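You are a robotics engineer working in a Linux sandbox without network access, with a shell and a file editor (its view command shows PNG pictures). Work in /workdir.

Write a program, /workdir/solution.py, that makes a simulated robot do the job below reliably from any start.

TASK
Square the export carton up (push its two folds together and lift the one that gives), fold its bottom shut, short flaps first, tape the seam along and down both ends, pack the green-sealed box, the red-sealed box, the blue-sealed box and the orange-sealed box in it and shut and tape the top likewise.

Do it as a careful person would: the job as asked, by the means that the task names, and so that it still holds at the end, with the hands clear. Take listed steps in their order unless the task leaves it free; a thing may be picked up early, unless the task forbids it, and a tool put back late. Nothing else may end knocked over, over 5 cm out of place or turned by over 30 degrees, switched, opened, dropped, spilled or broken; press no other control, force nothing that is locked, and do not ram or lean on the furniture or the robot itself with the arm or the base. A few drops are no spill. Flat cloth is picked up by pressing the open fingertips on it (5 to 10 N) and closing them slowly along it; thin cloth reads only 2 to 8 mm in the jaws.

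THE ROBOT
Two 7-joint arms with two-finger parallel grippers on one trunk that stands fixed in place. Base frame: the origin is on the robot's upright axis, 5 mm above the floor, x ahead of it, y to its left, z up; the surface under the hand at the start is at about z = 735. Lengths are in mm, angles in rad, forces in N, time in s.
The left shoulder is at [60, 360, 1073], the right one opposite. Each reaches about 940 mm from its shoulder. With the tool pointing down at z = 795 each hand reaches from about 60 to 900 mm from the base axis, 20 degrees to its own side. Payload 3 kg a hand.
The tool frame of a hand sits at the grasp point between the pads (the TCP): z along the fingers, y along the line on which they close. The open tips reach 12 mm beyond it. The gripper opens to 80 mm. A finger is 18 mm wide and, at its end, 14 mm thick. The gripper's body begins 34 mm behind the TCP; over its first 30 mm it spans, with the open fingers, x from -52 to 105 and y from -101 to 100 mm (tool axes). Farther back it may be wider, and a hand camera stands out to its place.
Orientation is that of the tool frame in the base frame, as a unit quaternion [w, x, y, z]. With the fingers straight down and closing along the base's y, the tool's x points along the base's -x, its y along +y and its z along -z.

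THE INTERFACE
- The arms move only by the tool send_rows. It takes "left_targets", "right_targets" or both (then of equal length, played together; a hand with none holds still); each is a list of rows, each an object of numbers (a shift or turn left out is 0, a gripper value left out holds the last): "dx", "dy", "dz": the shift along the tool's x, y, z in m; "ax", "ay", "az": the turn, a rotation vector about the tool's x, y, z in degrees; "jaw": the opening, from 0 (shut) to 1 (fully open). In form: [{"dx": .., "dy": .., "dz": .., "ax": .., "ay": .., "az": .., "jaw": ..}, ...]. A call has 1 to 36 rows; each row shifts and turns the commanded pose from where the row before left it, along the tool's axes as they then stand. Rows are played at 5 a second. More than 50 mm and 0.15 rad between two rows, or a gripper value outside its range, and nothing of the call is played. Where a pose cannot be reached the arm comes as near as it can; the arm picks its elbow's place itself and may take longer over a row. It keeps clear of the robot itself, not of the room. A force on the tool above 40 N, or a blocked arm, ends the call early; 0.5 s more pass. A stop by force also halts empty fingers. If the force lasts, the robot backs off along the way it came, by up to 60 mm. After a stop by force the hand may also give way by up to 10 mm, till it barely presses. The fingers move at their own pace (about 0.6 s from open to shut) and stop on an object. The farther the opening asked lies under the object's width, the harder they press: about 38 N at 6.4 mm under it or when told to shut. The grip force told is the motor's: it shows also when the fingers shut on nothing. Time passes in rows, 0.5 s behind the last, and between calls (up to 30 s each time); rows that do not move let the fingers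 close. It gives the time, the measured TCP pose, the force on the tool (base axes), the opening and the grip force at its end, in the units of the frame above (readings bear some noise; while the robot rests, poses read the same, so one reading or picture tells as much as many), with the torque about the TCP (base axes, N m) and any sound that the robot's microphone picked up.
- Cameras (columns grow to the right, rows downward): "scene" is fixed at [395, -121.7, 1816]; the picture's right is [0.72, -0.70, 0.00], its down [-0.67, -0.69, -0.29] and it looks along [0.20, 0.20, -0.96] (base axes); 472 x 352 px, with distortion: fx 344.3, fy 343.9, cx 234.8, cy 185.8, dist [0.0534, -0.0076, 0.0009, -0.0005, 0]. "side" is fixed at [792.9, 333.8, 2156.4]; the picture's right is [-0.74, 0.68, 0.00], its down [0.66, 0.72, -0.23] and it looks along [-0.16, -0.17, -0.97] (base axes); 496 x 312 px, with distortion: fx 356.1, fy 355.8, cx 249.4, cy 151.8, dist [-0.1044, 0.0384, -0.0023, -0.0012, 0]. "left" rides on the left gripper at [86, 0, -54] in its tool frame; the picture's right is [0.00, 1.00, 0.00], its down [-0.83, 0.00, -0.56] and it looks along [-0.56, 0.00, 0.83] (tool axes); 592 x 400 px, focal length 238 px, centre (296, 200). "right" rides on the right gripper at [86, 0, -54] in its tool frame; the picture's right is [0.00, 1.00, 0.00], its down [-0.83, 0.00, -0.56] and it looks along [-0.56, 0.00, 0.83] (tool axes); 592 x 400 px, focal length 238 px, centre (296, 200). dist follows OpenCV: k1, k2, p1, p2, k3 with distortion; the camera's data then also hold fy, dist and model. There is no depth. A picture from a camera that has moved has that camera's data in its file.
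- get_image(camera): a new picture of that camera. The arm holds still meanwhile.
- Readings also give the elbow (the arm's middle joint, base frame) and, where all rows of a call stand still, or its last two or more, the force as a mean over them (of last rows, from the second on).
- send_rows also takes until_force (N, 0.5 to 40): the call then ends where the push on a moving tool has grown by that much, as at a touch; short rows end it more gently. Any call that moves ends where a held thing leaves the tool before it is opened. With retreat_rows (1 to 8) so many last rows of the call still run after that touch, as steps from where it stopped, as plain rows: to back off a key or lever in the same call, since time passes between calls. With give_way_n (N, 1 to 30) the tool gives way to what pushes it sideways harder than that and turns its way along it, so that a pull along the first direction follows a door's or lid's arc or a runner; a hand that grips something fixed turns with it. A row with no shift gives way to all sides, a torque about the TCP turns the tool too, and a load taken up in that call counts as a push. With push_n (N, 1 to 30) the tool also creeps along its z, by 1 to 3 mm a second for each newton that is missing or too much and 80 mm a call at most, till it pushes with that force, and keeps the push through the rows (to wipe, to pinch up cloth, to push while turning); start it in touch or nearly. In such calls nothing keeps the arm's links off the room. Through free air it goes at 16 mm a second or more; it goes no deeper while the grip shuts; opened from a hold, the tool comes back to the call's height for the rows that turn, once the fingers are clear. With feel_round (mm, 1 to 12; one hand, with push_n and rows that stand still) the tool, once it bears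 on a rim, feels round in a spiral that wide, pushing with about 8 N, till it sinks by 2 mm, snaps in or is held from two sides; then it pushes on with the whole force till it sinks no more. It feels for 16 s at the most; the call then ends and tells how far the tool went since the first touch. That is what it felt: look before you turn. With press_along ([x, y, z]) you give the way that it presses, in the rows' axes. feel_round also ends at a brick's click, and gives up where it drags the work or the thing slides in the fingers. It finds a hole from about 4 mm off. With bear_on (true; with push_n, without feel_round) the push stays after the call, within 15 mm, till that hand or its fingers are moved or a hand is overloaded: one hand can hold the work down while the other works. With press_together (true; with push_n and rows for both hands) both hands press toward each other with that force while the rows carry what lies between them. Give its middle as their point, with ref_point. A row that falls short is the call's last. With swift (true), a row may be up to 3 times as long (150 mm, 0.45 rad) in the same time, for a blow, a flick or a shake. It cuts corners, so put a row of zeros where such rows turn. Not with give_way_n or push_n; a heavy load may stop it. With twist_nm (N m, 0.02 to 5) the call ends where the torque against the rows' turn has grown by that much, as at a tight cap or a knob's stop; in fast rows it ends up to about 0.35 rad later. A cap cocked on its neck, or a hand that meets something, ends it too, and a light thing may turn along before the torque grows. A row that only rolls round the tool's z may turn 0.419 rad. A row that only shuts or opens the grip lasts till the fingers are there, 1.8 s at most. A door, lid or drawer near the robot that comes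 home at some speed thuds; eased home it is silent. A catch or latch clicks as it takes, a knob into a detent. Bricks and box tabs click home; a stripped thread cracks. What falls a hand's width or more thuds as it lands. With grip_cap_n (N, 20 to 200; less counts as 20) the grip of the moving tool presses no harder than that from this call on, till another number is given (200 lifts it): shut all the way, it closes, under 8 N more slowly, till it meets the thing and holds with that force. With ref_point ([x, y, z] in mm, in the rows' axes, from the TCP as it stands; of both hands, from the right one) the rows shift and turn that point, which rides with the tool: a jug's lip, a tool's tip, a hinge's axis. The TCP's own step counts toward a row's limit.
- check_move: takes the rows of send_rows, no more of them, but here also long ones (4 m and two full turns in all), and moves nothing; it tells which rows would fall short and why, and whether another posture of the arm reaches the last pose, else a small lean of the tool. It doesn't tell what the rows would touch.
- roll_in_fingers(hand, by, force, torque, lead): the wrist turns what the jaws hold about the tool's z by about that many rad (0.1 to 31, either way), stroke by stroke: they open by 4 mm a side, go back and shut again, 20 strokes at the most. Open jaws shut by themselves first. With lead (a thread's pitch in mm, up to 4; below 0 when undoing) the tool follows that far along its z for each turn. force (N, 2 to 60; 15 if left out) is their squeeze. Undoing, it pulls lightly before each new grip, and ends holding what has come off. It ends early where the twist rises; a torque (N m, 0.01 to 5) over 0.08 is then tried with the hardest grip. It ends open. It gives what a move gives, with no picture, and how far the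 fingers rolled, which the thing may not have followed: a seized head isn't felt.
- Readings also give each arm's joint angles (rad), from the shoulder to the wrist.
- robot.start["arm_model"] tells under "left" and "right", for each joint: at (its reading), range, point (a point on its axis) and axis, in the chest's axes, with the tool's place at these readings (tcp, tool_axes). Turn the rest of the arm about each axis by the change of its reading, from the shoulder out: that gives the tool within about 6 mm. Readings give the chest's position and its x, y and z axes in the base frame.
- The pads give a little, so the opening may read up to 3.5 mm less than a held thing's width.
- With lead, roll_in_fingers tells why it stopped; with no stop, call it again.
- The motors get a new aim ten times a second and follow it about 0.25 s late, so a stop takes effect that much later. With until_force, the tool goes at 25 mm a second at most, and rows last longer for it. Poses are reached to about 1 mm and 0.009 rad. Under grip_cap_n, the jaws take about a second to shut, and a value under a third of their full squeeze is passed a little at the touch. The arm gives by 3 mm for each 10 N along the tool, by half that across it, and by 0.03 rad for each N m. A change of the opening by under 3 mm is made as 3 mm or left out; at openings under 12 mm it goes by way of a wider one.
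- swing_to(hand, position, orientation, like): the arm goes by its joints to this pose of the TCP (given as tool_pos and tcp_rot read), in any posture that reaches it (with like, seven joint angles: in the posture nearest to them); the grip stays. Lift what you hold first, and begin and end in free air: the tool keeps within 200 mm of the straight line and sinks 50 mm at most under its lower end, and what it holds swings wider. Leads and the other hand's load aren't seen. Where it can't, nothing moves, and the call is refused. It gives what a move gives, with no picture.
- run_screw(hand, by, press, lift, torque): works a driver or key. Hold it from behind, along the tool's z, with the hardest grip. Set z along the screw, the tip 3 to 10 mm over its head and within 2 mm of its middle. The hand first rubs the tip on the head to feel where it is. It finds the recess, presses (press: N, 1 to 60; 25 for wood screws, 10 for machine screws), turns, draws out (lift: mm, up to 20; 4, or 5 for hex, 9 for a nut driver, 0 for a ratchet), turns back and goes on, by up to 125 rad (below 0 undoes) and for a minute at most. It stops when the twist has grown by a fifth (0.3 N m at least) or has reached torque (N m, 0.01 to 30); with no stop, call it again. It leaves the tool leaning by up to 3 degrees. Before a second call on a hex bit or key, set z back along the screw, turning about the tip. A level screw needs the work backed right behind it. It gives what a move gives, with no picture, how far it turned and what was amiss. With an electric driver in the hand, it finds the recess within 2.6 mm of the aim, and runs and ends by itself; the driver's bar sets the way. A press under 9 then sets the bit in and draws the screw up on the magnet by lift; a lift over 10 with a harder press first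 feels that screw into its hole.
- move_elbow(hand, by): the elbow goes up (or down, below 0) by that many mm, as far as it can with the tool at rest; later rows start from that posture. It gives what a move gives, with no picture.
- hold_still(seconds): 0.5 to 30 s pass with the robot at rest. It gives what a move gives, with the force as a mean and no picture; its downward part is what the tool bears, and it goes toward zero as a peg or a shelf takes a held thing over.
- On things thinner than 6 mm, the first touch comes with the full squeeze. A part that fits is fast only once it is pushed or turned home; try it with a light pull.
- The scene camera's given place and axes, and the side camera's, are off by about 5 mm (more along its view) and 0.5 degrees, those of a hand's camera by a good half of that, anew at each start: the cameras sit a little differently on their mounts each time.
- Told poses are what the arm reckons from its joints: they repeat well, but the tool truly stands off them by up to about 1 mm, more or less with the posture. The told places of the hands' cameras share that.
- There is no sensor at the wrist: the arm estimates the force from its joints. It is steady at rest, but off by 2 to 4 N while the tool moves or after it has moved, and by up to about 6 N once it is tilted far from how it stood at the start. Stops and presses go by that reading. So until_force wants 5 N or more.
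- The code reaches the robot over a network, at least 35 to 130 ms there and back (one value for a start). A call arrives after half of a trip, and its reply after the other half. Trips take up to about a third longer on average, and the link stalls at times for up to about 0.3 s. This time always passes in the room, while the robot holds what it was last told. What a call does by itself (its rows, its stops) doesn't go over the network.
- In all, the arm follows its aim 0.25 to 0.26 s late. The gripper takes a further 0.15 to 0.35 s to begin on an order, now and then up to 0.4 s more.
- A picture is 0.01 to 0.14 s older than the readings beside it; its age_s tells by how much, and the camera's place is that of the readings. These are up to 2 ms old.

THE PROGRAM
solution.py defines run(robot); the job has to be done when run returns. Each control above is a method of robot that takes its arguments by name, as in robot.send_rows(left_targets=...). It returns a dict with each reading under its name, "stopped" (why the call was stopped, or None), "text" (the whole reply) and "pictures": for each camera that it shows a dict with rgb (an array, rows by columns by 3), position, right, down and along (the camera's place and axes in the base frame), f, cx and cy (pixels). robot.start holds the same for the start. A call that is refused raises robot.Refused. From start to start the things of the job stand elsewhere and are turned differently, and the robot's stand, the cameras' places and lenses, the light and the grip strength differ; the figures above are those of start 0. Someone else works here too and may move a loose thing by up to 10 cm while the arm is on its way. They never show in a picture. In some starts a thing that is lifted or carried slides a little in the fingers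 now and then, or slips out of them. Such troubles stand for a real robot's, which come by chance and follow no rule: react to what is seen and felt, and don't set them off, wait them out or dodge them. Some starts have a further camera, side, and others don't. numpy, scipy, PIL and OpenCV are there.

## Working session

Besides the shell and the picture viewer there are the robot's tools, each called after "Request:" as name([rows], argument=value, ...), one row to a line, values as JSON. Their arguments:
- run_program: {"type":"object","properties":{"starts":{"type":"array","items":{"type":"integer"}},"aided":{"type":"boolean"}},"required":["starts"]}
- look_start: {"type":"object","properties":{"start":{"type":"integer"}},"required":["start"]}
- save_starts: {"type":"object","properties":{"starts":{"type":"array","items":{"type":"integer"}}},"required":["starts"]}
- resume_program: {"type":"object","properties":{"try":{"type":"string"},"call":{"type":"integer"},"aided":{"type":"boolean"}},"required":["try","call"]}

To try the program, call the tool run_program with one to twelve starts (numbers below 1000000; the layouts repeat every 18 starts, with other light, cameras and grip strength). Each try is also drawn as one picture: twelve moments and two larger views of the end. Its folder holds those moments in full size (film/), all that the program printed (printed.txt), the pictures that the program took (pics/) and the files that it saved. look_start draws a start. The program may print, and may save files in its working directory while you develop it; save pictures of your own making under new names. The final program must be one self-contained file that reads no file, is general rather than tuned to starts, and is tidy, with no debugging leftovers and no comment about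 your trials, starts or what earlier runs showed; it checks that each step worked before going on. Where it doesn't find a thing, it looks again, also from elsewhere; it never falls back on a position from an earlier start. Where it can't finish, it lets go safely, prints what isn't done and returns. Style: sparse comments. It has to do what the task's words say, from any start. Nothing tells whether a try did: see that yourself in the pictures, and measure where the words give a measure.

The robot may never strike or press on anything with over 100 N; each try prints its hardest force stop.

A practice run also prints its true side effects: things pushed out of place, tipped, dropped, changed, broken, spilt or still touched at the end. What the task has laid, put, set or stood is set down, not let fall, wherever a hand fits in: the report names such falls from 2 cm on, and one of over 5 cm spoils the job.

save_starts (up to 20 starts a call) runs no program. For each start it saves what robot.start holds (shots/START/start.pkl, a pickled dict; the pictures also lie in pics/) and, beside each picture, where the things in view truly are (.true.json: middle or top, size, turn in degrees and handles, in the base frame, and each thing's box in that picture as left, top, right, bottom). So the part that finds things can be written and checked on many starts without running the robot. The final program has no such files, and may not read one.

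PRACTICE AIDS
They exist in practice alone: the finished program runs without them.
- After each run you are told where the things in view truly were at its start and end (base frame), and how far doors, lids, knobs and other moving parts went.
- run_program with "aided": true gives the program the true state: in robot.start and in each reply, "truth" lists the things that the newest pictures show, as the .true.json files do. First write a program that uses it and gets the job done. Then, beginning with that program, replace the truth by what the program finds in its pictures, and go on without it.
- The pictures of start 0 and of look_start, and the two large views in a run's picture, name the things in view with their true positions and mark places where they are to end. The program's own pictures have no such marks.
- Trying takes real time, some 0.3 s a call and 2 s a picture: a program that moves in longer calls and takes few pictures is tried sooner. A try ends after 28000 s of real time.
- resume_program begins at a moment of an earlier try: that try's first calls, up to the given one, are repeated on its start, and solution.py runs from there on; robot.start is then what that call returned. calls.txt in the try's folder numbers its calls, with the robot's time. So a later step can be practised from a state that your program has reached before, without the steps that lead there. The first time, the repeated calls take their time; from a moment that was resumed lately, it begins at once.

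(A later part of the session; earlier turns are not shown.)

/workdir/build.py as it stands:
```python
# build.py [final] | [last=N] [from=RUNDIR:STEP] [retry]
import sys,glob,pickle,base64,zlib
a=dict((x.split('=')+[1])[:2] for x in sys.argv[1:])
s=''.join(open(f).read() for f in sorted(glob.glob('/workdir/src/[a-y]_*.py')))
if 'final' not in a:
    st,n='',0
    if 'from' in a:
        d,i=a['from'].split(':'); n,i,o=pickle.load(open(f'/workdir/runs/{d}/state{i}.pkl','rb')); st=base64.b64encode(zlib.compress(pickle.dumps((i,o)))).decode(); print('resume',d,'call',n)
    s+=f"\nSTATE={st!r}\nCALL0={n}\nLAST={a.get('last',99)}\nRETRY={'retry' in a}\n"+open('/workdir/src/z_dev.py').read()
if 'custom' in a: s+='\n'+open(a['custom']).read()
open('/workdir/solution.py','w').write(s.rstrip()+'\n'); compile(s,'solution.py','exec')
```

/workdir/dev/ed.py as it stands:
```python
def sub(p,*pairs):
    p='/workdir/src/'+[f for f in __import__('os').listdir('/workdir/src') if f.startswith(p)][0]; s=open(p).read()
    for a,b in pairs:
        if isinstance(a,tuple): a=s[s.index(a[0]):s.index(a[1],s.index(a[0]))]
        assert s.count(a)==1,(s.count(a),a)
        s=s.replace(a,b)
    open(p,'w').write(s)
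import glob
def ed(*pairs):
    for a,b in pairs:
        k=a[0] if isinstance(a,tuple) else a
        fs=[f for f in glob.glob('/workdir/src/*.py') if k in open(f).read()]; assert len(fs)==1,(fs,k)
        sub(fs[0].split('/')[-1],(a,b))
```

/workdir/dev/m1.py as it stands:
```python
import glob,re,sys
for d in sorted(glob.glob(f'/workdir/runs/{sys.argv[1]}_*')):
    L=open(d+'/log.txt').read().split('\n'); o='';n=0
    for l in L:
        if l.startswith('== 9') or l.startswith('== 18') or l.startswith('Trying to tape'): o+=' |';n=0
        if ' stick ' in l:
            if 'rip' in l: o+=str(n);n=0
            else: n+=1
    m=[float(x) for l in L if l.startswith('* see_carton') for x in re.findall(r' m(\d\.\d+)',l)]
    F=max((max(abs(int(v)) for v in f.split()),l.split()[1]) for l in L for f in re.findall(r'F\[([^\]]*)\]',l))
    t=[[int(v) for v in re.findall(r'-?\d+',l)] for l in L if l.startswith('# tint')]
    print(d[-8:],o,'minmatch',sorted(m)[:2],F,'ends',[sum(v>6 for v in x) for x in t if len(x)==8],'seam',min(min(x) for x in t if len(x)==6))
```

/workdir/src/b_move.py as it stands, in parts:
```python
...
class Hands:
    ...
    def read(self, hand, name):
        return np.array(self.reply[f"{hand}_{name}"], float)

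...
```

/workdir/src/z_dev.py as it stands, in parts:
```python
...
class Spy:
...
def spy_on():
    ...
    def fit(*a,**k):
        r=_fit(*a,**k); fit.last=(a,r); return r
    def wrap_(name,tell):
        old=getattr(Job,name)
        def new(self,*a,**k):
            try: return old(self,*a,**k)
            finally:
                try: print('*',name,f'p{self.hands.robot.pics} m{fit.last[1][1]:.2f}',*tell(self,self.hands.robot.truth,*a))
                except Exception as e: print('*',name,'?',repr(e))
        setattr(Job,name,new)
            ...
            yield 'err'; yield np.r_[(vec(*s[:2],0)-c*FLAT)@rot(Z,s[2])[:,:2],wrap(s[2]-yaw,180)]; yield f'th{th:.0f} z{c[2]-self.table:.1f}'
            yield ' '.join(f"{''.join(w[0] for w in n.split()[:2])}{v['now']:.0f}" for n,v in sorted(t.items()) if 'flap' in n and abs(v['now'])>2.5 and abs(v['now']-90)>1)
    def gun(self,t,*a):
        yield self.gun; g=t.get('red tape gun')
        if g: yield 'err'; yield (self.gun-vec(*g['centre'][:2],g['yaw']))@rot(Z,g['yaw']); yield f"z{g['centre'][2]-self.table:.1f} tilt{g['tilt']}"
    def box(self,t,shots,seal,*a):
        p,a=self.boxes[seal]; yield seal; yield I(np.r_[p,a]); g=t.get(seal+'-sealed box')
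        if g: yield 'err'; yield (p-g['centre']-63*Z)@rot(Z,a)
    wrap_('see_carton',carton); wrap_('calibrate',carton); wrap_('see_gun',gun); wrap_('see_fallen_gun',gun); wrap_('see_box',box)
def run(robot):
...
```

```bash
cd /workdir && grep -E "see_carton p[0-9]+ m0\.[0-4]" runs/132_start*/log.txt | cut -c10-175 | sed 's/.log.txt:. see_carton//' | head -20; grep -v "row 1 " runs/132_start121/log.txt | awk '/== 18/,0' | grep -E "tape_wall|stick" | tail -21 | cut -c1-130
```

```text
start118 p94 m0.22 [489.6 147.7  -6.5  90.    0. ] [90 90 90 90 -58 61 -54 61] err [-0.5  0.   1.4] th90 z77.4 bt47 ft48 lt87 rt87
start119 p37 m0.33 [491.1 166.6 -12.2  89.6   0. ] [-50 85 -50 85 4 4 2 4] err [0.1 0.1 0. ] th89 z152.1 bb50 fb49 lb87 rb88
start119 p83 m0.23 [493.9 176.9 -15.1  90.3   0. ] [90 90 90 90 -46 60 -51 61] err [0.1 1.1 1.1] th90 z78.1 bt47 ft47 lt87 rt87
start120 p81 m0.19 [478.2  81.5 -18.4  89.    0. ] [90 90 90 90 -49 61 -51 61] err [-0.6  0.4  1.3] th89 z77.9 bt47 ft48 lt88 rt88
start121 p37 m0.35 [491.9 192.8 -17.8  89.6   0. ] [-50 85 -50 85 4 3 3 4] err [-1.  -0.  -0.1] th90 z151.4 bb50 fb48 lb87 rb87
start121 p81 m0.22 [487.5 186.1 -17.1  88.7   0. ] [90 90 90 90 -49 68 -103 65] err [-0.9 -2.4 -0.5] th89 z77.2 bt47 ft47 lt87 rt87
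start122 p37 m0.32 [454.9  39.5 -27.9  89.5   0. ] [-52 85 -49 85 4 3 2 5] err [ 0.5  0.2 -0.3] th89 z151.2 bb50 fb47 lb87 rb87
start122 p81 m0.20 [454.7  41.  -27.3  88.9   0. ] [90 90 90 90 -51 61 -41 61] err [-0.2  3.2  0.3] th89 z77.2 bt46 ft48 lt87 rt87
start123 p37 m0.34 [509.2 128.7  -9.8  90.3   0. ] [-49 85 -49 85 3 3 3 5] err [ 0.7  0.1 -0.2] th90 z151.3 bb49 fb48 lb87 rb87
start123 p55 m0.49 [509.8 129.   -8.7  88.6   0. ] [90 90 90 90 0 2 1 1] err [ 0.3 -0.3  0.2] th90 z77.3 
start123 p81 m0.20 [508.  126.5  -8.9  88.3   0. ] [90 90 90 90 -49 59 -48 60] err [-0.6  1.6  0. ] th90 z77.3 bt46 ft48 lt87 rt87
start124 p37 m0.31 [446.7  26.3 -25.4  87.5   0. ] [-49 85 -49 85 3 3 3 5] err [ 0.7 -0.6 -0.2] th88 z151.0 bb50 fb48 lb89 rb89
start124 p83 m0.20 [450.1  37.4 -26.3  88.2   0. ] [90 90 90 90 -61 59 -49 59] err [1.  1.6 0.7] th88 z76.9 bt47 ft48 lt88 rt88
  484 tape_wall l F[4 1 -6] w22.0 T-0.21 c[0 0 1] yaw1  in[0 0 -9] gun[127 16 -9] st40 
  485 tape_wall l F[4 1 -4] w22.0 T-0.27 c[0 0 1] yaw1  in[1 0 -9] gun[125 16 -8] st40 
  486 tape_wall l F[4 0 -3] w22.0 T-0.27 c[0 0 1] yaw1  in[0 -1 -10] gun[126 15 -10] st41 
  487 tape_wall l F[2 0 -4] w22.0 T-0.27 c[0 0 1] yaw1  in[2 -1 -9] gun[123 16 -10] st40 
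  488 tape_wall l F[4 1 -5] w22.0 T-0.52 c[0 0 1] yaw1  in[1 -1 -9] gun[124 15 -11] st41 
  489 stick l F[4 1 -6] w22.0 T-0.51 c[0 0 1] yaw1  in[1 0 -9] gun[122 15 -10] st41 
  490 stick l F[2 1 -6] w22.2 T-0.22 c[0 0 1] yaw1  in[1 -1 -9] gun[129 16 -11] st41 
  491 stick l F[2 2 -5] w22.4 T-0.25 c[0 0 1] yaw1  in[2 -2 -9] gun[132 15 -13] st42 
  492 stick l F[4 1 -4] w22.6 T-0.20 c[0 0 1] yaw1  in[2 -2 -9] gun[132 16 -15] st42  heard: rip
  493 tape_wall l F[2 1 -5] w22.6 T-0.28 c[0 0 1] yaw1  in[2 -1 -9] gun[125 16 -13] st42 
  494 stick l F[2 0 -3] w22.6 T-0.26 c[0 0 1] yaw1  in[2 -2 -9] gun[128 16 -34] st42 
  495 stick l F[3 2 -6] w22.6 T-0.21 c[0 0 1] yaw1  in[2 -2 -9] gun[133 16 -34] st42 
  496 stick l F[1 0 -5] w22.6 T-0.35 c[0 0 1] yaw1  in[1 -2 -9] gun[133 15 -34] st42 
  497 stick l F[2 1 -4] w22.6 T-0.31 c[0 0 1] yaw1  in[2 -2 -9] gun[134 16 -34] st43  heard: rip
  498 tape_wall l F[3 3 -6] w22.6 T-0.15 c[0 0 1] yaw1  in[2 -2 -9] gun[127 15 -34] st42 
  499 stick l F[1 2 -4] w22.6 T-0.27 c[0 0 1] yaw1  in[2 -2 -9] gun[127 15 -55] st42 
  500 stick l F[3 1 -5] w22.6 T-0.28 c[0 0 1] yaw1  in[2 -2 -9] gun[133 16 -55] st42 
  501 stick l F[2 1 -4] w22.6 T-0.34 c[0 0 1] yaw1  in[2 -2 -9] gun[133 16 -54] st42 
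  502 stick l F[4 0 -5] w22.7 T-0.29 c[0 0 1] yaw1  in[2 -3 -9] gun[135 16 -56] st43 
  503 stick l F[3 0 -4] w22.8 T-0.22 c[0 0 1] yaw1  in[2 -2 -8] gun[134 16 -54] st43  heard: rip
  504 tape_wall l F[3 0 -6] w22.8 T-0.13 c[0 0 1] yaw1  in[2 -2 -9] gun[129 17 -55] st43 
```

```bash
cd /workdir && for d in runs/1[0-3][0-9]_*; do [ -f $d/log.txt ] && awk '/== 16/,/== 17/' $d/log.txt | grep "see_carton" | tail -1 | sed -E 's/.* m([0-9.]+) .*\[90 90 90 90 (.*)\] err.* bt[0-9]+ ft[0-9]+/\1 \2 :/' ; done | tr '\n' ';'; echo; for d in runs/1[0-3][0-9]_*; do [ -f $d/log.txt ] && awk '/== 7/,/== 8/' $d/log.txt | grep "see_carton" | tail -1 | sed -E 's/.* m([0-9.]+) .*\] \[(\S+ \S+ \S+ \S+).*\] err.* fb[0-9]+/\1 \2 :/' ; done | tr '\n' ';'; grep -n "def carton_model" -A32 src/*.py | cut -d- -f3-
```

```text
* see_carton p54 m0.79 [465.3 102.6 -21.2  88.4   0. ] [90 90 90 90 -50 62 -50 61] err [-0.5  0.7  0.8] th87 z78.0 bt-51 ft-51 lt57 rt57;* see_carton p81 m0.85 [495.1 180.1 -16.2  88.8   0. ] [90 90 90 90 -50 61 -51 62] err [ 0.7  1.5 -0.1] th89 z77.1 bt-51 ft-51 lt56 rt55;* see_carton p73 m0.44 [441.1  27.9 -28.4  90.5   0. ] [90 90 90 90 -49 1 -50 1] err [-0.4 -0.9  0.4] th89 z77.2 bt-51 ft-51 lt56 rt57;* see_carton p86 m0.85 [455.3  42.3 -30.4  89.1   0. ] [90 90 90 90 -50 61 -51 60] err [ 0.6  1.8 -0.3] th89 z77.0 bt-51 ft-51 lt56 rt56;* see_carton p75 m0.90 [494.2 180.4 -16.6  89.2   0. ] [90 90 90 90 -50 60 -50 61] err [-0.3  1.6  0.1] th89 z77.5 bt-51 ft-51 lt56 rt56;* see_carton p81 m0.77 [495.  176.2 -21.   88.5   0. ] [90 90 90 90 -50 60 -50 60] err [-0.2  1.2 -0. ] th89 z77.6 bt-51 ft-51 lt56 rt57;* see_carton p83 m0.80 [448.7  28.8 -25.3  89.3   0. ] [90 90 90 90 -49 60 -50 61] err [ 0.2 -0.2  0.4] th88 z78.3 bt-51 ft-52 lt57 rt57;* see_carton p78 m0.82 [492.5 164.6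  -7.6  88.9   0. ] [90 90 90 90 -50 62 -51 62] err [-0.2 -0.6 -0.5] th89 z77.2 bt-51 ft-51 lt56 rt56;* see_carton p74 m0.80 [455.3  40.  -26.2  89.6   0. ] [90 90 90 90 -49 61 -50 61] err [0.1 0.  0.4] th89 z77.7 bt-51 ft-51 lt57 rt57;* see_carton p69 m0.76 [512.1  30.8 -11.2  88.8   0. ] [90 90 90 90 -49 62 -50 62] err [ 0.1 -0.2 -0.2] th89 z77.5 bt-51 ft-51 lt56 rt56;* see_carton p78 m0.81 [531.   97.1  -9.5  89.2   0. ] [90 90 90 90 -50 61 -50 62] err [1.4 0.1 0. ] th89 z77.6 bt-51 ft-51 lt55 rt57;* see_carton p77 m0.76 [484.7  81.6 -23.8  89.2   0. ] [90 90 90 90 -49 62 -50 62] err [ 0.1 -0.1 -0.2] th89 z77.0 bt-51 ft-51 lt56 rt56;* see_carton p73 m0.82 [465.9 121.4 -23.8  89.2   0. ] [90 90 90 90 -50 61 -50 61] err [-0.2 -0.5 -0.3] th89 z77.4 bt-51 ft-51 lt56 rt57;* see_carton p75 m0.76 [478.9  78.4 -23.5  91.    0. ] [90 90 90 90 -50 60 -51 61] err [ 0.1 -1.4  0.3] th90 z77.5 bt-51 ft-51 lt56 rt56;* see_carton p74 m0.77 [444.1  31.4 -28.6  89.1   0. ] [90 90 90 90 -49 60 -50 60] err [-0.7 -0.8  0.2] th89 z77.2 bt-51 ft-51 lt56 rt57;* see_carton p73 m0.86 [490.9 157.4  -8.3  89.3   0. ] [90 90 90 90 -50 62 -51 62] err [-0.1  0.  -0.4] th90 z77.3 bt-51 ft-51 lt56 rt56;* see_carton p81 m0.80 [463.   53.4 -25.6  89.9   0. ] [90 90 90 90 -51 62 -51 62] err [-0.3  0.2  0.3] th89 z77.7 bt-51 ft-51 lt57 rt56;* see_carton p73 m0.81 [510.7  31.2  -9.3  89.    0. ] [90 90 90 90 -50 63 -51 63] err [-0.2  0.2 -0.1] th89 z77.6 bt-51 ft-51 lt56 rt56;* see_carton p50 m0.35 [498.4 200.8 -23.   88.6   0. ] [90 90 90 90 -50 1 -50 1] err [ 0.2 -0.5  0.1] th88 z78.9 bt-51 ft-52 lt57 rt57;* see_carton p90 m0.83 [489.8 151.4  -8.3  89.6   0. ] [90 90 90 90 -49 61 -50 61] err [-0.4 -0.4 -0. ] th90 z77.4 bt-51 ft-51 lt56 rt56;* see_carton p79 m0.77 [493.8 178.5 -16.5  90.1   0. ] [90 90 90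 90 -50 61 -51 62] err [-0.1 -0.3  0.3] th90 z78.1 bt-51 ft-51 lt56 rt56;* see_carton p77 m0.81 [478.5  83.8 -20.   89.6   0. ] [90 90 90 90 -50 62 -51 61] err [-1.2 -0.7  0.2] th89 z77.9 bt-51 ft-52 lt56 rt57;* see_carton p77 m0.77 [490.2 191.5 -17.   89.6   0. ] [90 90 90 90 -50 62 -50 62] err [-0.3 -0.2 -0.1] th89 z77.2 bt-51 ft-51 lt56 rt56;* see_carton p77 m0.81 [455.2  41.7 -27.9  89.7   0. ] [90 90 90 90 -50 62 -50 62] err [-0.3  0.6  0.2] th89 z77.2 bt-51 ft-51 lt56 rt56;* see_carton p77 m0.81 [509.3 129.1  -9.1  89.6   0. ] [90 90 90 90 -49 61 -50 61] err [0.5 0.3 0.1] th90 z77.3 bt-51 ft-51 lt56 rt56;* see_carton p79 m0.83 [450.4  40.1 -27.5  87.8   0. ] [90 90 90 90 -49 60 -50 60] err [ 0.7  0.  -0. ] th88 z76.9 bt-51 ft-51 lt56 rt56;* see_carton p94 m0.85 [493.3 179.8 -13.   89.6   0. ] [90 90 90 90 -50 61 -50 62] err [0.1 1.1 0. ] th90 z77.3 bt-51 ft-51 lt55 rt56;
* see_carton p35 m0.79 [447.4  54.1 -31.   88.3   0. ] [-51 85 -50 85 2 2 2 4] err [-1.  -0.6 -0. ] th88 z151.2 bb-51 fb-51 lb87 rb85;* see_carton p35 m0.85 [493.  170.8 -13.3  88.1   0. ] [-50 85 -50 85 2 2 2 4] err [0.7 1.  0.2] th88 z151.1 bb-52 fb-51 lb86 rb86;* see_carton p31 m0.77 [444.2  29.7 -28.4  88.    0. ] [-49 85 -49 85 3 3 2 4] err [-0.1 -0.9 -0.2] th88 z151.5 bb-51 fb-51 lb86 rb86;* see_carton p31 m0.76 [460.5 110.5 -23.8  88.    0. ] [-49 85 -49 85 2 2 2 4] err [-0.1 -1.1 -0.3] th88 z151.7 bb-51 fb-51 lb85 rb87;* see_carton p44 m0.80 [451.5  35.7 -31.   87.6   0. ] [-50 85 -49 85 2 3 1 3] err [ 0.6  0.9 -0.1] th88 z151.0 bb-51 fb-51 lb86 rb84;* see_carton p31 m0.82 [495.7 174.  -13.4  87.3   0. ] [-49 85 -49 85 2 2 2 3] err [-0.1  1.1  0.1] th88 z151.5 bb-51 fb-51 lb87 rb85;* see_carton p39 m0.77 [494.8 175.3 -21.8  88.    0. ] [-50 85 -50 85 2 2 2 4] err [-0.3  0.6  0.3] th88 z151.6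 bb-51 fb-51 lb86 rb86;* see_carton p31 m0.82 [449.5  31.5 -26.1  88.    0. ] [-50 85 -49 85 2 3 2 4] err [ 0.6 -0.2 -0.1] th88 z152.5 bb-51 fb-52 lb87 rb86;* see_carton p35 m0.86 [497.1 155.3 -10.4  87.5   0. ] [-50 85 -50 85 2 2 2 3] err [-0.8 -0.3 -0.1] th88 z151.2 bb-51 fb-51 lb88 rb84;* see_carton p32 m0.84 [449.8  34.  -26.9  88.2   0. ] [-50 85 -50 85 2 3 2 3] err [0.6 0.3 0.2] th88 z151.9 bb-52 fb-51 lb85 rb86;* see_carton p27 m0.81 [509.9  32.5 -10.4  87.7   0. ] [-50 85 -50 85 2 3 2 3] err [-0.5 -0.3  0. ] th88 z151.5 bb-51 fb-51 lb86 rb87;* see_carton p35 m0.81 [525.8  88.3  -9.6  87.8   0. ] [-50 85 -50 85 2 2 2 3] err [ 1.4  0.  -0.1] th88 z151.6 bb-51 fb-51 lb86 rb86;* see_carton p35 m0.76 [478.2  72.3 -23.1  88.4   0. ] [-50 85 -49 85 2 3 1 4] err [-0.2  0.1 -0. ] th88 z151.3 bb-51 fb-51 lb87 rb86;* see_carton p31 m0.82 [462.7 112.  -24.   87.7   0. ] [-50 85 -50 85 2 2 1 4] err [-0.4 -1.2 -0.2] th88 z151.7 bb-51 fb-51 lb87 rb85;* see_carton p47 m0.75 [492.7 190.8 -20.8  87.5   0. ] [-50 85 -50 85 2 3 3 4] err [ 0.5 -0.7  0.2] th88 z152.9 bb-52 fb-52 lb86 rb87;* see_carton p31 m0.82 [475.5  69.4 -22.5  87.6   0. ] [-51 85 -50 85 2 3 2 3] err [ 0.4 -1.1  0.1] th88 z151.7 bb-52 fb-51 lb85 rb86;* see_carton p31 m0.75 [509.2  31.7  -9.3  87.4   0. ] [-50 85 -49 85 2 2 2 3] err [-0.3  0.1  0. ] th88 z151.6 bb-51 fb-51 lb85 rb88;* see_carton p32 m0.76 [446.6  32.8 -30.1  87.7   0. ] [-50 85 -49 85 2 3 2 4] err [-0.3  0.1 -0.1] th88 z151.2 bb-51 fb-51 lb86 rb86;* see_carton p31 m0.87 [495.8 156.5  -9.6  86.9   0. ] [-51 85 -51 85 2 2 1 3] err [-0.6 -0.4 -0.1] th88 z151.3 bb-52 fb-51 lb88 rb84;* see_carton p31 m0.77 [494.6 193.2 -23.   88.3   0. ] [-50 85 -50 85 3 3 2 4] err [ 0.4 -0.7  0.1] th89 z152.9 bb-52 fb-52 lb86 rb86;* see_carton p39 m0.78 [463.7  53.8 -27.3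  88.4   0. ] [-51 85 -51 85 2 3 2 3] err [-0.5  0.4 -0. ] th88 z151.8 bb-51 fb-51 lb85 rb86;* see_carton p31 m0.76 [507.6  30.6 -10.4  87.3   0. ] [-51 85 -49 85 2 2 2 3] err [-0.2 -0.2  0.1] th88 z151.6 bb-51 fb-52 lb85 rb87;* see_carton p45 m0.74 [452.2 166.1  63.3  55.8   0. ] [-73 85 -76 85 3 0 3 2] err [-1.   1.5 -0.5] th54 z151.6 bb-79 fb-75;* see_carton p19 m0.81 [495.4 175.9 -14.1  87.7   0. ] [-49 85 -49 85 2 2 2 3] err [-0.5  1.   0.2] th88 z151.6 bb-51 fb-51 lb87 rb85;* see_carton p33 m0.84 [492.2 153.5  -9.2  87.1   0. ] [-50 85 -49 85 2 2 1 3] err [-1.1 -0.6  0.3] th88 z151.4 bb-51 fb-51 lb86 rb84;* see_carton p33 m0.74 [491.9 171.8 -13.   87.7   0. ] [-50 85 -50 85 2 3 2 3] err [-0.3 -0.3  0.4] th88 z152.1 bb-51 fb-51 lb84 rb86;* see_carton p33 m0.82 [478.7  75.  -21.4  87.7   0. ] [-50 85 -48 85 3 2 1 3] err [-0.8  0.1  0.2] th88 z152.0 bb-51 fb-51 lb86 rb85;* see_carton p33 m0.81 [494.6 195.  -18.4  87.9   0. ] [-50 85 -50 85 2 3 2 3] err [-0.6 -0.2  0.1] th88 z151.4 bb-52 fb-51 lb86 rb84;* see_carton p33 m0.76 [452.5  34.8 -27.9  87.5   0. ] [-50 85 -49 85 2 3 2 4] err [ 0.2  0.7 -0.1] th87 z151.2 bb-51 fb-51 rb84;* see_carton p33 m0.75 [509.5 131.   -9.9  87.9   0. ] [-50 85 -48 85 2 2 2 3] err [0.4 0.3 0. ] th88 z151.3 bb-51 fb-51 lb85 rb86;* see_carton p33 m0.84 [447.   26.8 -25.7  87.3   0. ] [-49 85 -49 85 2 2 2 4] err [ 1.1 -0.  -0. ] th87 z151.0 bb-51 fb-51 lb88;* see_carton p33 m0.84 [494.6 178.  -14.7  87.9   0. ] [-50 85 -49 85 2 2 1 3] err [-0.7  1.   0.2] th88 z151.3 bb-51 fb-51 lb86 rb84;src/d_find.py:77:def carton_model(lie, table):
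    """State: x, y, heading, corner angle, height error and the eight flaps' folds."""
    def model(state):
        corner = state[3]
        axes, height = {"flat": (np.eye(3), BOARD + WIDTH / 2 * sin(corner)),
                        "lying": (rot(Y, corner - 180), BOARD + LENGTH / 2 * sin(corner)),
                        "over": (rot(X, -90), RIM_OVER - HEIGHT / 2),
                        "upright": (rot(X, 90), RIM_UPRIGHT - HEIGHT / 2)}[lie]
        return Site(*state[:3], table + height + state[4]).world(carton_faces(corner, state[5:]) @ axes.T)

    return model


def fallen(points, lie):
    """Where points of the gun are when it has rolled and pitched into this lie."""
    roll, pitch, height = lie
    return (points - 29 * Z) @ (rot(Y, -pitch) @ rot(X, roll)).T + height * Z


def gun_overlap(shot, site, lie):
    """Pixels that are red (1) or orange (2) in both, and in either, the picture and a gun that lies there."""
    from_plate = (site.local(shot.place) - fallen(0 * Z, lie)) @ (fallen(Z, lie) - fallen(0 * Z, lie)) < 0
    tape = np.array([(x, y, z) for x, y in ((82, 41), (131, -57), (152, -52)) for z in (4, 54)])
    plate = np.array([(-37, 22, 0), (68, 22, 0), (146, -50, 0), (139, -58, 0), (-37, -34, 0)])
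    parts = [(gun_faces()[5:].reshape(-1, 3), 1), (tape, 2), (np.r_[gun_ring(55, 4), gun_ring(55, 54)], 2),
             (gun_ring(36, 4 if from_plate else 54), 1)] + [(plate, 0)] * int(from_plate)
    drawn = np.zeros(shot.open.shape, np.uint8)
    for points, colour in parts:
        cv2.fillConvexPoly(drawn, cv2.convexHull(np.int32(shot.pixels(site.world(fallen(points, lie))) + 0.5)), colour)
    near = cv2.dilate(drawn, np.ones((21, 21))) * shot.open > 0
    seen = np.where(shot.masks["red"][near] > 0.5, 1, 2 * (shot.masks["brown"][near] > 0.7))
    return np.array([[join(drawn[near] == colour, seen == colour).sum() for colour in (1, 2)]
                     for join in (np.logical_and, np.logical_or)])
```

```bash
cd /workdir && python3 - <<'E'
exec(open('/workdir/dev/ed.py').read())
ed(("""        r=_fit(*a,**k); fit.last=(a,r); return r
""","""        r=_fit(*a,**k)
        if getattr(fit,'fresh',1) or r[1]>fit.last[1][1]+.06: fit.last=(a,r); fit.fresh=0
        return r
"""),
("""            try: return old(self,*a,**k)
""","""            fit.fresh=1
            try: return old(self,*a,**k)
"""),
("wrap_('see_carton',carton)","wrap_('measure_carton',carton)"))
E
sed -i "s/\* see_carton/* measure_carton/" dev/m1.py; python3 build.py retry
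```

```text
(no output)
```

Request:
run_program(starts=[125,126,127,128,129,130,131,132,133,134], aided=true)

```text
start 125: the program ran to its end; ended at 1082 s after 514 calls; force stops 0; side effects: none; picture: runs/133_start125/film.png
truly, at the start (base frame, mm): green-sealed box middle [570.0, -189.0, 809.0], turned -175.0 degrees; export carton inside top [580.0, 155.0, 820.0], turned -153.0 degrees; red-sealed box middle [573.0, -247.0, 809.0], turned -175.0 degrees; blue-sealed box middle [580.0, -305.0, 809.0], turned -175.0 degrees; orange-sealed box middle [583.0, -363.0, 809.0], turned -175.0 degrees; export carton back wall middle [478.0, 25.0, 753.0], turned to 178.0 degrees (shut 90.0, open 0.0); export carton back bottom flap middle [426.0, 126.0, 753.0], turned to 0.0 degrees (shut 90.0, open 0.0); export carton right wall middle [451.0, 11.0, 746.0], turned to 2.0 degrees (shut 90.0, open 0.0); export carton right bottom flap middle [401.0, 109.0, 746.0], turned to -0.0 degrees (shut 90.0, open 0.0); export carton back top flap middle [530.0, -76.0, 753.0], turned to 0.0 degrees (shut 90.0, open 0.0); export carton front bottom flap middle [560.0, 195.0, 744.0], turned to 0.0 degrees (shut 90.0, open 0.0); export carton left wall middle [639.0, 107.0, 750.0], turned to 2.0 degrees (shut 90.0, open 0.0); export carton right top flap middle [502.0, -87.0, 746.0], turned to -0.0 degrees (shut 90.0, open 0.0); ribbed foam stand middle [577.0, -276.0, 759.0], turned -175.0 degrees; export carton left bottom flap middle [588.0, 205.0, 750.0], turned to 0.0 degrees (shut 90.0, open 0.0); export carton front top flap middle [664.0, -8.0, 744.0], turned to 0.0 degrees (shut 90.0, open 0.0)
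truly, at the end (base frame, mm): export carton middle [429.0, -16.0, 819.0], turned 152.0 degrees; green-sealed box middle [495.0, 104.0, 812.0], turned -28.0 degrees; export carton inside top [464.0, 52.0, 750.0], turned 152.0 degrees; red-sealed box middle [482.0, 82.0, 812.0], turned -28.0 degrees; blue-sealed box middle [468.0, 61.0, 812.0], turned -28.0 degrees; orange-sealed box middle [447.0, 17.0, 812.0], turned -28.0 degrees; export carton front top flap middle [446.0, 18.0, 895.0], turned to 90.3 degrees (shut 90.0, open 0.0); export carton back top flap middle [480.0, 88.0, 895.0], turned to 90.2 degrees (shut 90.0, open 0.0); export carton left top flap middle [524.0, 21.0, 891.0], turned to 89.9 degrees (shut 90.0, open 0.0); export carton right top flap middle [403.0, 85.0, 891.0], turned to 89.9 degrees (shut 90.0, open 0.0); export carton back wall middle [498.0, 122.0, 819.0], turned to 91.0 degrees (shut 90.0, open 0.0); export carton left wall middle [558.0, 3.0, 819.0], turned to 89.0 degrees (shut 90.0, open 0.0); export carton right wall middle [369.0, 103.0, 819.0], turned to 89.0 degrees (shut 90.0, open 0.0); export carton back bottom flap middle [480.0, 88.0, 744.0], turned to 90.0 degrees (shut 90.0, open 0.0); export carton left bottom flap middle [524.0, 21.0, 747.0], turned to 89.7 degrees (shut 90.0, open 0.0); ribbed foam stand middle [577.0, -276.0, 759.0], turned -175.0 degrees
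truly, parts that move: export carton back wall turns from 90 (shut) to 0 (open) degrees: 178 at the start, 45 to 178 on the way, 91 at the end; export carton back bottom flap turns from 90 (shut) to 0 (open) degrees: 0 at the start, -91.9 to 90.3 on the way, 90 at the end; export carton right wall turns from 90 (shut) to 0 (open) degrees: 2 at the start, 2 to 89.3 on the way, 89 at the end; export carton right bottom flap turns from 90 (shut) to 0 (open) degrees: -0 at the start, -0 to 140.5 on the way, 89.8 at the end; export carton back top flap turns from 90 (shut) to 0 (open) degrees: 0 at the start, -91.9 to 90.3 on the way, 90.2 at the end; export carton front bottom flap turns from 90 (shut) to 0 (open) degrees: 0 at the start, -92.1 to 90.3 on the way, 90 at the end; export carton left wall turns from 90 (shut) to 0 (open) degrees: 2 at the start, 2 to 135 on the way, 89 at the end; export carton right top flap turns from 90 (shut) to 0 (open) degrees: -0 at the start, -0 to 94.3 on the way, 89.9 at the end

start 126: the program ran to its end; ended at 1056 s after 523 calls; force stops 0; side effects: none; picture: runs/133_start126/film.png
truly, at the start (base frame, mm): green-sealed box middle [736.0, -183.0, 807.0], turned 87.0 degrees; export carton inside top [621.0, 240.0, 819.0], turned -119.0 degrees; red-sealed box middle [678.0, -178.0, 807.0], turned 87.0 degrees; blue-sealed box middle [620.0, -177.0, 807.0], turned 87.0 degrees; orange-sealed box middle [562.0, -172.0, 807.0], turned 87.0 degrees; export carton back bottom flap middle [510.0, 131.0, 751.0], turned to 0.0 degrees (shut 90.0, open 0.0); export carton front bottom flap middle [582.0, 262.0, 742.0], turned to 0.0 degrees (shut 90.0, open 0.0); export carton left bottom flap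 middle [600.0, 286.0, 748.0], turned to 0.0 degrees (shut 90.0, open 0.0); export carton right bottom flap middle [499.0, 102.0, 745.0], turned to -0.0 degrees (shut 90.0, open 0.0); export carton back wall middle [609.0, 76.0, 751.0], turned to 178.0 degrees (shut 90.0, open 0.0); export carton left wall middle [696.0, 233.0, 748.0], turned to 2.0 degrees (shut 90.0, open 0.0); export carton right wall middle [595.0, 49.0, 745.0], turned to 2.0 degrees (shut 90.0, open 0.0); export carton back top flap middle [709.0, 21.0, 751.0], turned to 0.0 degrees (shut 90.0, open 0.0); export carton left top flap middle [793.0, 180.0, 748.0], turned to 0.0 degrees (shut 90.0, open 0.0); export carton front top flap middle [781.0, 152.0, 742.0], turned to 0.0 degrees (shut 90.0, open 0.0); ribbed foam stand middle [649.0, -178.0, 757.0], turned 87.0 degrees
truly, at the end (base frame, mm): export carton middle [453.0, 1.0, 818.0], turned 158.0 degrees; green-sealed box middle [506.0, 127.0, 811.0], turned 158.0 degrees; export carton inside top [481.0, 72.0, 748.0], turned 158.0 degrees; red-sealed box middle [499.0, 103.0, 811.0], turned -22.0 degrees; blue-sealed box middle [489.0, 79.0, 811.0], turned -22.0 degrees; orange-sealed box middle [472.0, 37.0, 811.0], turned -22.0 degrees; export carton front top flap middle [467.0, 37.0, 893.0], turned to 90.3 degrees (shut 90.0, open 0.0); export carton back top flap middle [495.0, 109.0, 893.0], turned to 90.2 degrees (shut 90.0, open 0.0); export carton left top flap middle [544.0, 47.0, 889.0], turned to 89.9 degrees (shut 90.0, open 0.0); export carton right top flap middle [417.0, 99.0, 889.0], turned to 90.0 degrees (shut 90.0, open 0.0); export carton back wall middle [509.0, 144.0, 818.0], turned to 90.5 degrees (shut 90.0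, open 0.0); export carton left wall middle [580.0, 33.0, 818.0], turned to 89.5 degrees (shut 90.0, open 0.0); export carton right wall middle [382.0, 113.0, 818.0], turned to 89.5 degrees (shut 90.0, open 0.0); export carton front bottom flap middle [467.0, 37.0, 742.0], turned to 90.0 degrees (shut 90.0, open 0.0); export carton back bottom flap middle [495.0, 109.0, 742.0], turned to 90.0 degrees (shut 90.0, open 0.0); export carton left bottom flap middle [544.0, 47.0, 746.0], turned to 89.7 degrees (shut 90.0, open 0.0)
truly, parts that move: export carton back bottom flap turns from 90 (shut) to 0 (open) degrees: 0 at the start, -91.4 to 90.3 on the way, 90 at the end; export carton front bottom flap turns from 90 (shut) to 0 (open) degrees: 0 at the start, -91 to 90.3 on the way, 90 at the end; export carton left bottom flap turns from 90 (shut) to 0 (open) degrees: 0 at the start, 0 to 141.6 on the way, 89.7 at the end; export carton right bottom flap turns from 90 (shut) to 0 (open) degrees: -0 at the start, -0 to 139.7 on the way, 89.8 at the end; export carton back wall turns from 90 (shut) to 0 (open) degrees: 178 at the start, 45 to 178 on the way, 90.5 at the end; export carton left wall turns from 90 (shut) to 0 (open) degrees: 2 at the start, 2 to 135 on the way, 89.5 at the end; export carton right wall turns from 90 (shut) to 0 (open) degrees: 2 at the start, 2 to 89.8 on the way, 89.5 at the end; export carton back top flap turns from 90 (shut) to 0 (open) degrees: 0 at the start, -91.4 to 90.3 on the way, 90.2 at the end

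start 127: the program ran to its end; ended at 1137 s after 526 calls; force stops 0; side effects: none; picture: runs/133_start127/film.png
truly, at the start (base frame, mm): green-sealed box middle [706.0, 67.0, 812.0], turned -170.0 degrees; export carton inside top [574.0, 449.0, 823.0], turned -114.0 degrees; red-sealed box middle [715.0, 9.0, 812.0], turned -170.0 degrees; blue-sealed box middle [727.0, -47.0, 812.0], turned -170.0 degrees; orange-sealed box middle [735.0, -105.0, 812.0], turned -170.0 degrees; export carton back bottom flap middle [472.0, 330.0, 755.0], turned to 0.0 degrees (shut 90.0, open 0.0); export carton front bottom flap middle [533.0, 467.0, 746.0], turned to 0.0 degrees (shut 90.0, open 0.0); export carton left bottom flap middle [549.0, 493.0, 753.0], turned to 0.0 degrees (shut 90.0, open 0.0); export carton back wall middle [576.0, 283.0, 755.0], turned to 178.0 degrees (shut 90.0, open 0.0); export carton left wall middle [649.0, 448.0, 753.0], turned to 2.0 degrees (shut 90.0, open 0.0)
truly, at the end (base frame, mm): export carton middle [413.0, -34.0, 822.0], turned 154.0 degrees; green-sealed box middle [476.0, 87.0, 815.0], turned -26.0 degrees; export carton inside top [446.0, 35.0, 752.0], turned 154.0 degrees; red-sealed box middle [466.0, 64.0, 815.0], turned -26.0 degrees; blue-sealed box middle [453.0, 43.0, 815.0], turned -26.0 degrees; orange-sealed box middle [434.0, 1.0, 815.0], turned -26.0 degrees; export carton back top flap middle [462.0, 71.0, 897.0], turned to 90.2 degrees (shut 90.0, open 0.0); export carton front top flap middle [429.0, 1.0, 897.0], turned to 90.2 degrees (shut 90.0, open 0.0); export carton right top flap middle [384.0, 66.0, 894.0], turned to 89.9 degrees (shut 90.0, open 0.0); export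 carton left top flap middle [508.0, 6.0, 894.0], turned to 89.9 degrees (shut 90.0, open 0.0); export carton back wall middle [479.0, 105.0, 822.0], turned to 90.3 degrees (shut 90.0, open 0.0); export carton right wall middle [350.0, 82.0, 822.0], turned to 89.7 degrees (shut 90.0, open 0.0); export carton left wall middle [542.0, -11.0, 822.0], turned to 89.7 degrees (shut 90.0, open 0.0); export carton back bottom flap middle [462.0, 71.0, 746.0], turned to 90.0 degrees (shut 90.0, open 0.0); export carton front bottom flap middle [429.0, 1.0, 746.0], turned to 90.0 degrees (shut 90.0, open 0.0); export carton left bottom flap middle [508.0, 6.0, 750.0], turned to 89.7 degrees (shut 90.0, open 0.0)
truly, parts that move: export carton back bottom flap turns from 90 (shut) to 0 (open) degrees: 0 at the start, -91.1 to 90.3 on the way, 90 at the end; export carton front bottom flap turns from 90 (shut) to 0 (open) degrees: 0 at the start, -91 to 90.3 on the way, 90 at the end; export carton left bottom flap turns from 90 (shut) to 0 (open) degrees: 0 at the start, 0 to 142.1 on the way, 89.7 at the end; export carton back wall turns from 90 (shut) to 0 (open) degrees: 178 at the start, 45 to 178 on the way, 90.3 at the end; export carton left wall turns from 90 (shut) to 0 (open) degrees: 2 at the start, 2 to 135 on the way, 89.7 at the end; export carton back top flap turns from 90 (shut) to 0 (open) degrees: 0 at the start, -91.6 to 90.3 on the way, 90.2 at the end; export carton right bottom flap turns from 90 (shut) to 0 (open) degrees: -0 at the start, -0 to 139 on the way, 89.8 at the end; export carton right wall turns from 90 (shut) to 0 (open) degrees: 2 at the start, 2 to 90.1 on the way, 89.7 at the end

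start 128: the program ran to its end; ended at 1096 s after 515 calls; force stops 0; side effects: none; picture: runs/133_start128/film.png
truly, at the start (base frame, mm): green-sealed box middle [384.0, -212.0, 799.0], turned -74.0 degrees; export carton inside top [536.0, 274.0, 810.0], turned -86.0 degrees; red-sealed box middle [440.0, -198.0, 799.0], turned -74.0 degrees; blue-sealed box middle [495.0, -180.0, 799.0], turned -74.0 degrees; orange-sealed box middle [552.0, -166.0, 799.0], turned -74.0 degrees; ribbed foam stand middle [468.0, -188.0, 749.0], turned -74.0 degrees; export carton left bottom flap middle [494.0, 301.0, 740.0], turned to 0.0 degrees (shut 90.0, open 0.0); export carton front bottom flap middle [492.0, 271.0, 734.0], turned to 0.0 degrees (shut 90.0, open 0.0); export carton left wall middle [603.0, 308.0, 740.0], turned to 2.0 degrees (shut 90.0, open 0.0); export carton back bottom flap middle [501.0, 122.0, 743.0], turned to 0.0 degrees (shut 90.0, open 0.0); export carton back wall middle [614.0, 129.0, 743.0], turned to 178.0 degrees (shut 90.0, open 0.0); export carton right bottom flap middle [507.0, 92.0, 736.0], turned to -0.0 degrees (shut 90.0, open 0.0); export carton right wall middle [616.0, 98.0, 736.0], turned to 2.0 degrees (shut 90.0, open 0.0); export carton left top flap middle [713.0, 315.0, 740.0], turned to 0.0 degrees (shut 90.0, open 0.0); export carton front top flap middle [719.0, 285.0, 734.0], turned to 0.0 degrees (shut 90.0, open 0.0); red tape gun middle [575.0, 516.0, 761.0], turned -12.0 degrees
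truly, at the end (base frame, mm): export carton middle [435.0, 36.0, 809.0], turned 159.0 degrees; green-sealed box middle [484.0, 162.0, 802.0], turned 160.0 degrees; export carton inside top [462.0, 108.0, 740.0], turned 159.0 degrees; red-sealed box middle [475.0, 138.0, 802.0], turned -20.0 degrees; blue-sealed box middle [468.0, 114.0, 802.0], turned -20.0 degrees; orange-sealed box middle [453.0, 71.0, 802.0], turned -20.0 degrees; export carton front top flap middle [448.0, 71.0, 885.0], turned to 90.2 degrees (shut 90.0, open 0.0); export carton back top flap middle [474.0, 144.0, 885.0], turned to 90.2 degrees (shut 90.0, open 0.0); export carton left top flap middle [525.0, 83.0, 881.0], turned to 89.9 degrees (shut 90.0, open 0.0); export carton right top flap middle [397.0, 133.0, 881.0], turned to 89.9 degrees (shut 90.0, open 0.0); export carton back wall middle [487.0, 180.0, 809.0], turned to 90.8 degrees (shut 90.0, open 0.0); export carton right wall middle [361.0, 146.0, 809.0], turned to 89.2 degrees (shut 90.0, open 0.0); export carton left wall middle [561.0, 70.0, 809.0], turned to 89.2 degrees (shut 90.0, open 0.0); export carton front bottom flap middle [448.0, 71.0, 734.0], turned to 90.0 degrees (shut 90.0, open 0.0); export carton back bottom flap middle [474.0, 144.0, 734.0], turned to 90.0 degrees (shut 90.0, open 0.0); ribbed foam stand middle [468.0, -188.0, 749.0], turned -74.0 degrees
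truly, parts that move: export carton left bottom flap turns from 90 (shut) to 0 (open) degrees: 0 at the start, 0 to 142.2 on the way, 89.7 at the end; export carton front bottom flap turns from 90 (shut) to 0 (open) degrees: 0 at the start, -91.9 to 90.3 on the way, 90 at the end; export carton left wall turns from 90 (shut) to 0 (open) degrees: 2 at the start, 2 to 135 on the way, 89.2 at the end; export carton back bottom flap turns from 90 (shut) to 0 (open) degrees: 0 at the start, -91.7 to 90.3 on the way, 90 at the end; export carton back wall turns from 90 (shut) to 0 (open) degrees: 178 at the start, 45 to 178 on the way, 90.8 at the end; export carton right bottom flap turns from 90 (shut) to 0 (open) degrees: -0 at the start, -0 to 140.3 on the way, 89.7 at the end; export carton right wall turns from 90 (shut) to 0 (open) degrees: 2 at the start, 2 to 89.7 on the way, 89.2 at the end; export carton left top flap turns from 90 (shut) to 0 (open) degrees: 0 at the start, 0 to 94.7 on the way, 89.9 at the end

start 129: the program ran to its end; ended at 1123 s after 550 calls; force stops 0; side effects: none; picture: runs/133_start129/film.png
truly, at the start (base frame, mm): green-sealed box middle [578.0, -248.0, 804.0], turned -39.0 degrees; export carton inside top [527.0, 258.0, 816.0], turned -102.0 degrees; red-sealed box middle [616.0, -204.0, 804.0], turned -39.0 degrees; blue-sealed box middle [651.0, -158.0, 804.0], turned -39.0 degrees; orange-sealed box middle [690.0, -114.0, 804.0], turned -39.0 degrees; ribbed foam stand middle [633.0, -181.0, 754.0], turned -39.0 degrees; export carton left wall middle [601.0, 273.0, 745.0], turned to 2.0 degrees (shut 90.0, open 0.0); export carton left top flap middle [709.0, 249.0, 745.0], turned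 to 0.0 degrees (shut 90.0, open 0.0); export carton front top flap middle [706.0, 219.0, 739.0], turned to 0.0 degrees (shut 90.0, open 0.0); export carton right wall middle [557.0, 67.0, 741.0], turned to 2.0 degrees (shut 90.0, open 0.0); export carton left bottom flap middle [494.0, 296.0, 745.0], turned to 0.0 degrees (shut 90.0, open 0.0); export carton front bottom flap middle [483.0, 267.0, 739.0], turned to 0.0 degrees (shut 90.0, open 0.0); export carton back wall middle [563.0, 97.0, 748.0], turned to 178.0 degrees (shut 90.0, open 0.0); export carton right bottom flap middle [449.0, 91.0, 741.0], turned to -0.0 degrees (shut 90.0, open 0.0); export carton back top flap middle [674.0, 73.0, 748.0], turned to 0.0 degrees (shut 90.0, open 0.0); red tape gun middle [529.0, 483.0, 766.0], turned 15.0 degrees
truly, at the end (base frame, mm): export carton middle [432.0, -11.0, 814.0], turned 153.0 degrees; green-sealed box middle [497.0, 109.0, 808.0], turned -27.0 degrees; export carton inside top [467.0, 57.0, 745.0], turned 153.0 degrees; red-sealed box middle [487.0, 86.0, 808.0], turned -27.0 degrees; blue-sealed box middle [474.0, 64.0, 808.0], turned -27.0 degrees; orange-sealed box middle [454.0, 23.0, 808.0], turned -27.0 degrees; export carton front top flap middle [449.0, 23.0, 890.0], turned to 90.3 degrees (shut 90.0, open 0.0); export carton back top flap middle [483.0, 92.0, 890.0], turned to 90.2 degrees (shut 90.0, open 0.0); export carton left top flap middle [527.0, 26.0, 886.0], turned to 89.9 degrees (shut 90.0, open 0.0); export carton right top flap middle [405.0, 89.0, 886.0], turned to 89.9 degrees (shut 90.0, open 0.0); export carton back wall middle [500.0, 126.0, 814.0], turned to 90.5 degrees (shut 90.0, open 0.0); export carton left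 wall middle [561.0, 9.0, 814.0], turned to 89.5 degrees (shut 90.0, open 0.0); export carton right wall middle [371.0, 106.0, 814.0], turned to 89.5 degrees (shut 90.0, open 0.0); export carton front bottom flap middle [449.0, 23.0, 739.0], turned to 90.0 degrees (shut 90.0, open 0.0); export carton back bottom flap middle [483.0, 92.0, 739.0], turned to 90.0 degrees (shut 90.0, open 0.0); export carton left bottom flap middle [527.0, 26.0, 743.0], turned to 89.7 degrees (shut 90.0, open 0.0)
truly, parts that move: export carton left wall turns from 90 (shut) to 0 (open) degrees: 2 at the start, 2 to 135 on the way, 89.5 at the end; export carton left top flap turns from 90 (shut) to 0 (open) degrees: 0 at the start, 0 to 95.8 on the way, 89.9 at the end; export carton front top flap turns from 90 (shut) to 0 (open) degrees: 0 at the start, -92 to 90.3 on the way, 90.3 at the end; export carton right wall turns from 90 (shut) to 0 (open) degrees: 2 at the start, 2 to 89.6 on the way, 89.5 at the end; export carton left bottom flap turns from 90 (shut) to 0 (open) degrees: 0 at the start, 0 to 142 on the way, 89.7 at the end; export carton front bottom flap turns from 90 (shut) to 0 (open) degrees: 0 at the start, -91.9 to 90.3 on the way, 90 at the end; export carton back wall turns from 90 (shut) to 0 (open) degrees: 178 at the start, 45 to 178 on the way, 90.5 at the end; export carton right bottom flap turns from 90 (shut) to 0 (open) degrees: -0 at the start, -0 to 139.5 on the way, 89.8 at the end

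start 130: the program ran to its end; ended at 1040 s after 515 calls; force stops 0; side effects: none; picture: runs/133_start130/film.png
truly, at the start (base frame, mm): green-sealed box middle [700.0, -343.0, 814.0], turned 34.0 degrees; export carton inside top [524.0, 155.0, 826.0], turned -155.0 degrees; red-sealed box middle [670.0, -293.0, 814.0], turned 34.0 degrees; blue-sealed box middle [636.0, -246.0, 814.0], turned 34.0 degrees; orange-sealed box middle [606.0, -197.0, 814.0], turned 34.0 degrees; export carton left bottom flap middle [534.0, 204.0, 755.0], turned to 0.0 degrees (shut 90.0, open 0.0); export carton left wall middle [581.0, 104.0, 755.0], turned to 2.0 degrees (shut 90.0, open 0.0); export carton front bottom flap middle [505.0, 195.0, 749.0], turned to 0.0 degrees (shut 90.0, open 0.0); export carton left top flap middle [627.0, 4.0, 755.0], turned to 0.0 degrees (shut 90.0, open 0.0); red tape gun middle [660.0, 406.0, 776.0], turned 15.0 degrees; export carton front top flap middle [601.0, -12.0, 749.0], turned to 0.0 degrees (shut 90.0, open 0.0); export carton back bottom flap middle [369.0, 132.0, 758.0], turned to 0.0 degrees (shut 90.0, open 0.0); export carton back wall middle [417.0, 29.0, 758.0], turned to 178.0 degrees (shut 90.0, open 0.0); export carton right bottom flap middle [344.0, 116.0, 751.0], turned to -0.0 degrees (shut 90.0, open 0.0); export carton right wall middle [390.0, 16.0, 751.0], turned to 2.0 degrees (shut 90.0, open 0.0); export carton back top flap middle [465.0, -75.0, 758.0], turned to 0.0 degrees (shut 90.0, open 0.0)
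truly, at the end (base frame, mm): export carton middle [413.0, -30.0, 824.0], turned 149.0 degrees; green-sealed box middle [486.0, 85.0, 818.0], turned -31.0 degrees; export carton inside top [452.0, 36.0, 755.0], turned 149.0 degrees; red-sealed box middle [472.0, 64.0, 818.0], turned -31.0 degrees; blue-sealed box middle [458.0, 42.0, 818.0], turned -31.0 degrees; orange-sealed box middle [436.0, 3.0, 818.0], turned -30.0 degrees; export carton back top flap middle [469.0, 71.0, 900.0], turned to 90.2 degrees (shut 90.0, open 0.0); export carton front top flap middle [433.0, 3.0, 900.0], turned to 90.3 degrees (shut 90.0, open 0.0); export carton right top flap middle [392.0, 73.0, 896.0], turned to 90.0 degrees (shut 90.0, open 0.0); export carton left top flap middle [510.0, 2.0, 896.0], turned to 90.0 degrees (shut 90.0, open 0.0); export carton back wall middle [489.0, 104.0, 824.0], turned to 91.2 degrees (shut 90.0, open 0.0); export carton right wall middle [359.0, 92.0, 824.0], turned to 88.8 degrees (shut 90.0, open 0.0); export carton left wall middle [543.0, -17.0, 824.0], turned to 88.8 degrees (shut 90.0, open 0.0); export carton front bottom flap middle [433.0, 3.0, 749.0], turned to 90.0 degrees (shut 90.0, open 0.0); export carton back bottom flap middle [469.0, 71.0, 749.0], turned to 90.0 degrees (shut 90.0, open 0.0); export carton left bottom flap middle [510.0, 2.0, 753.0], turned to 89.7 degrees (shut 90.0, open 0.0)
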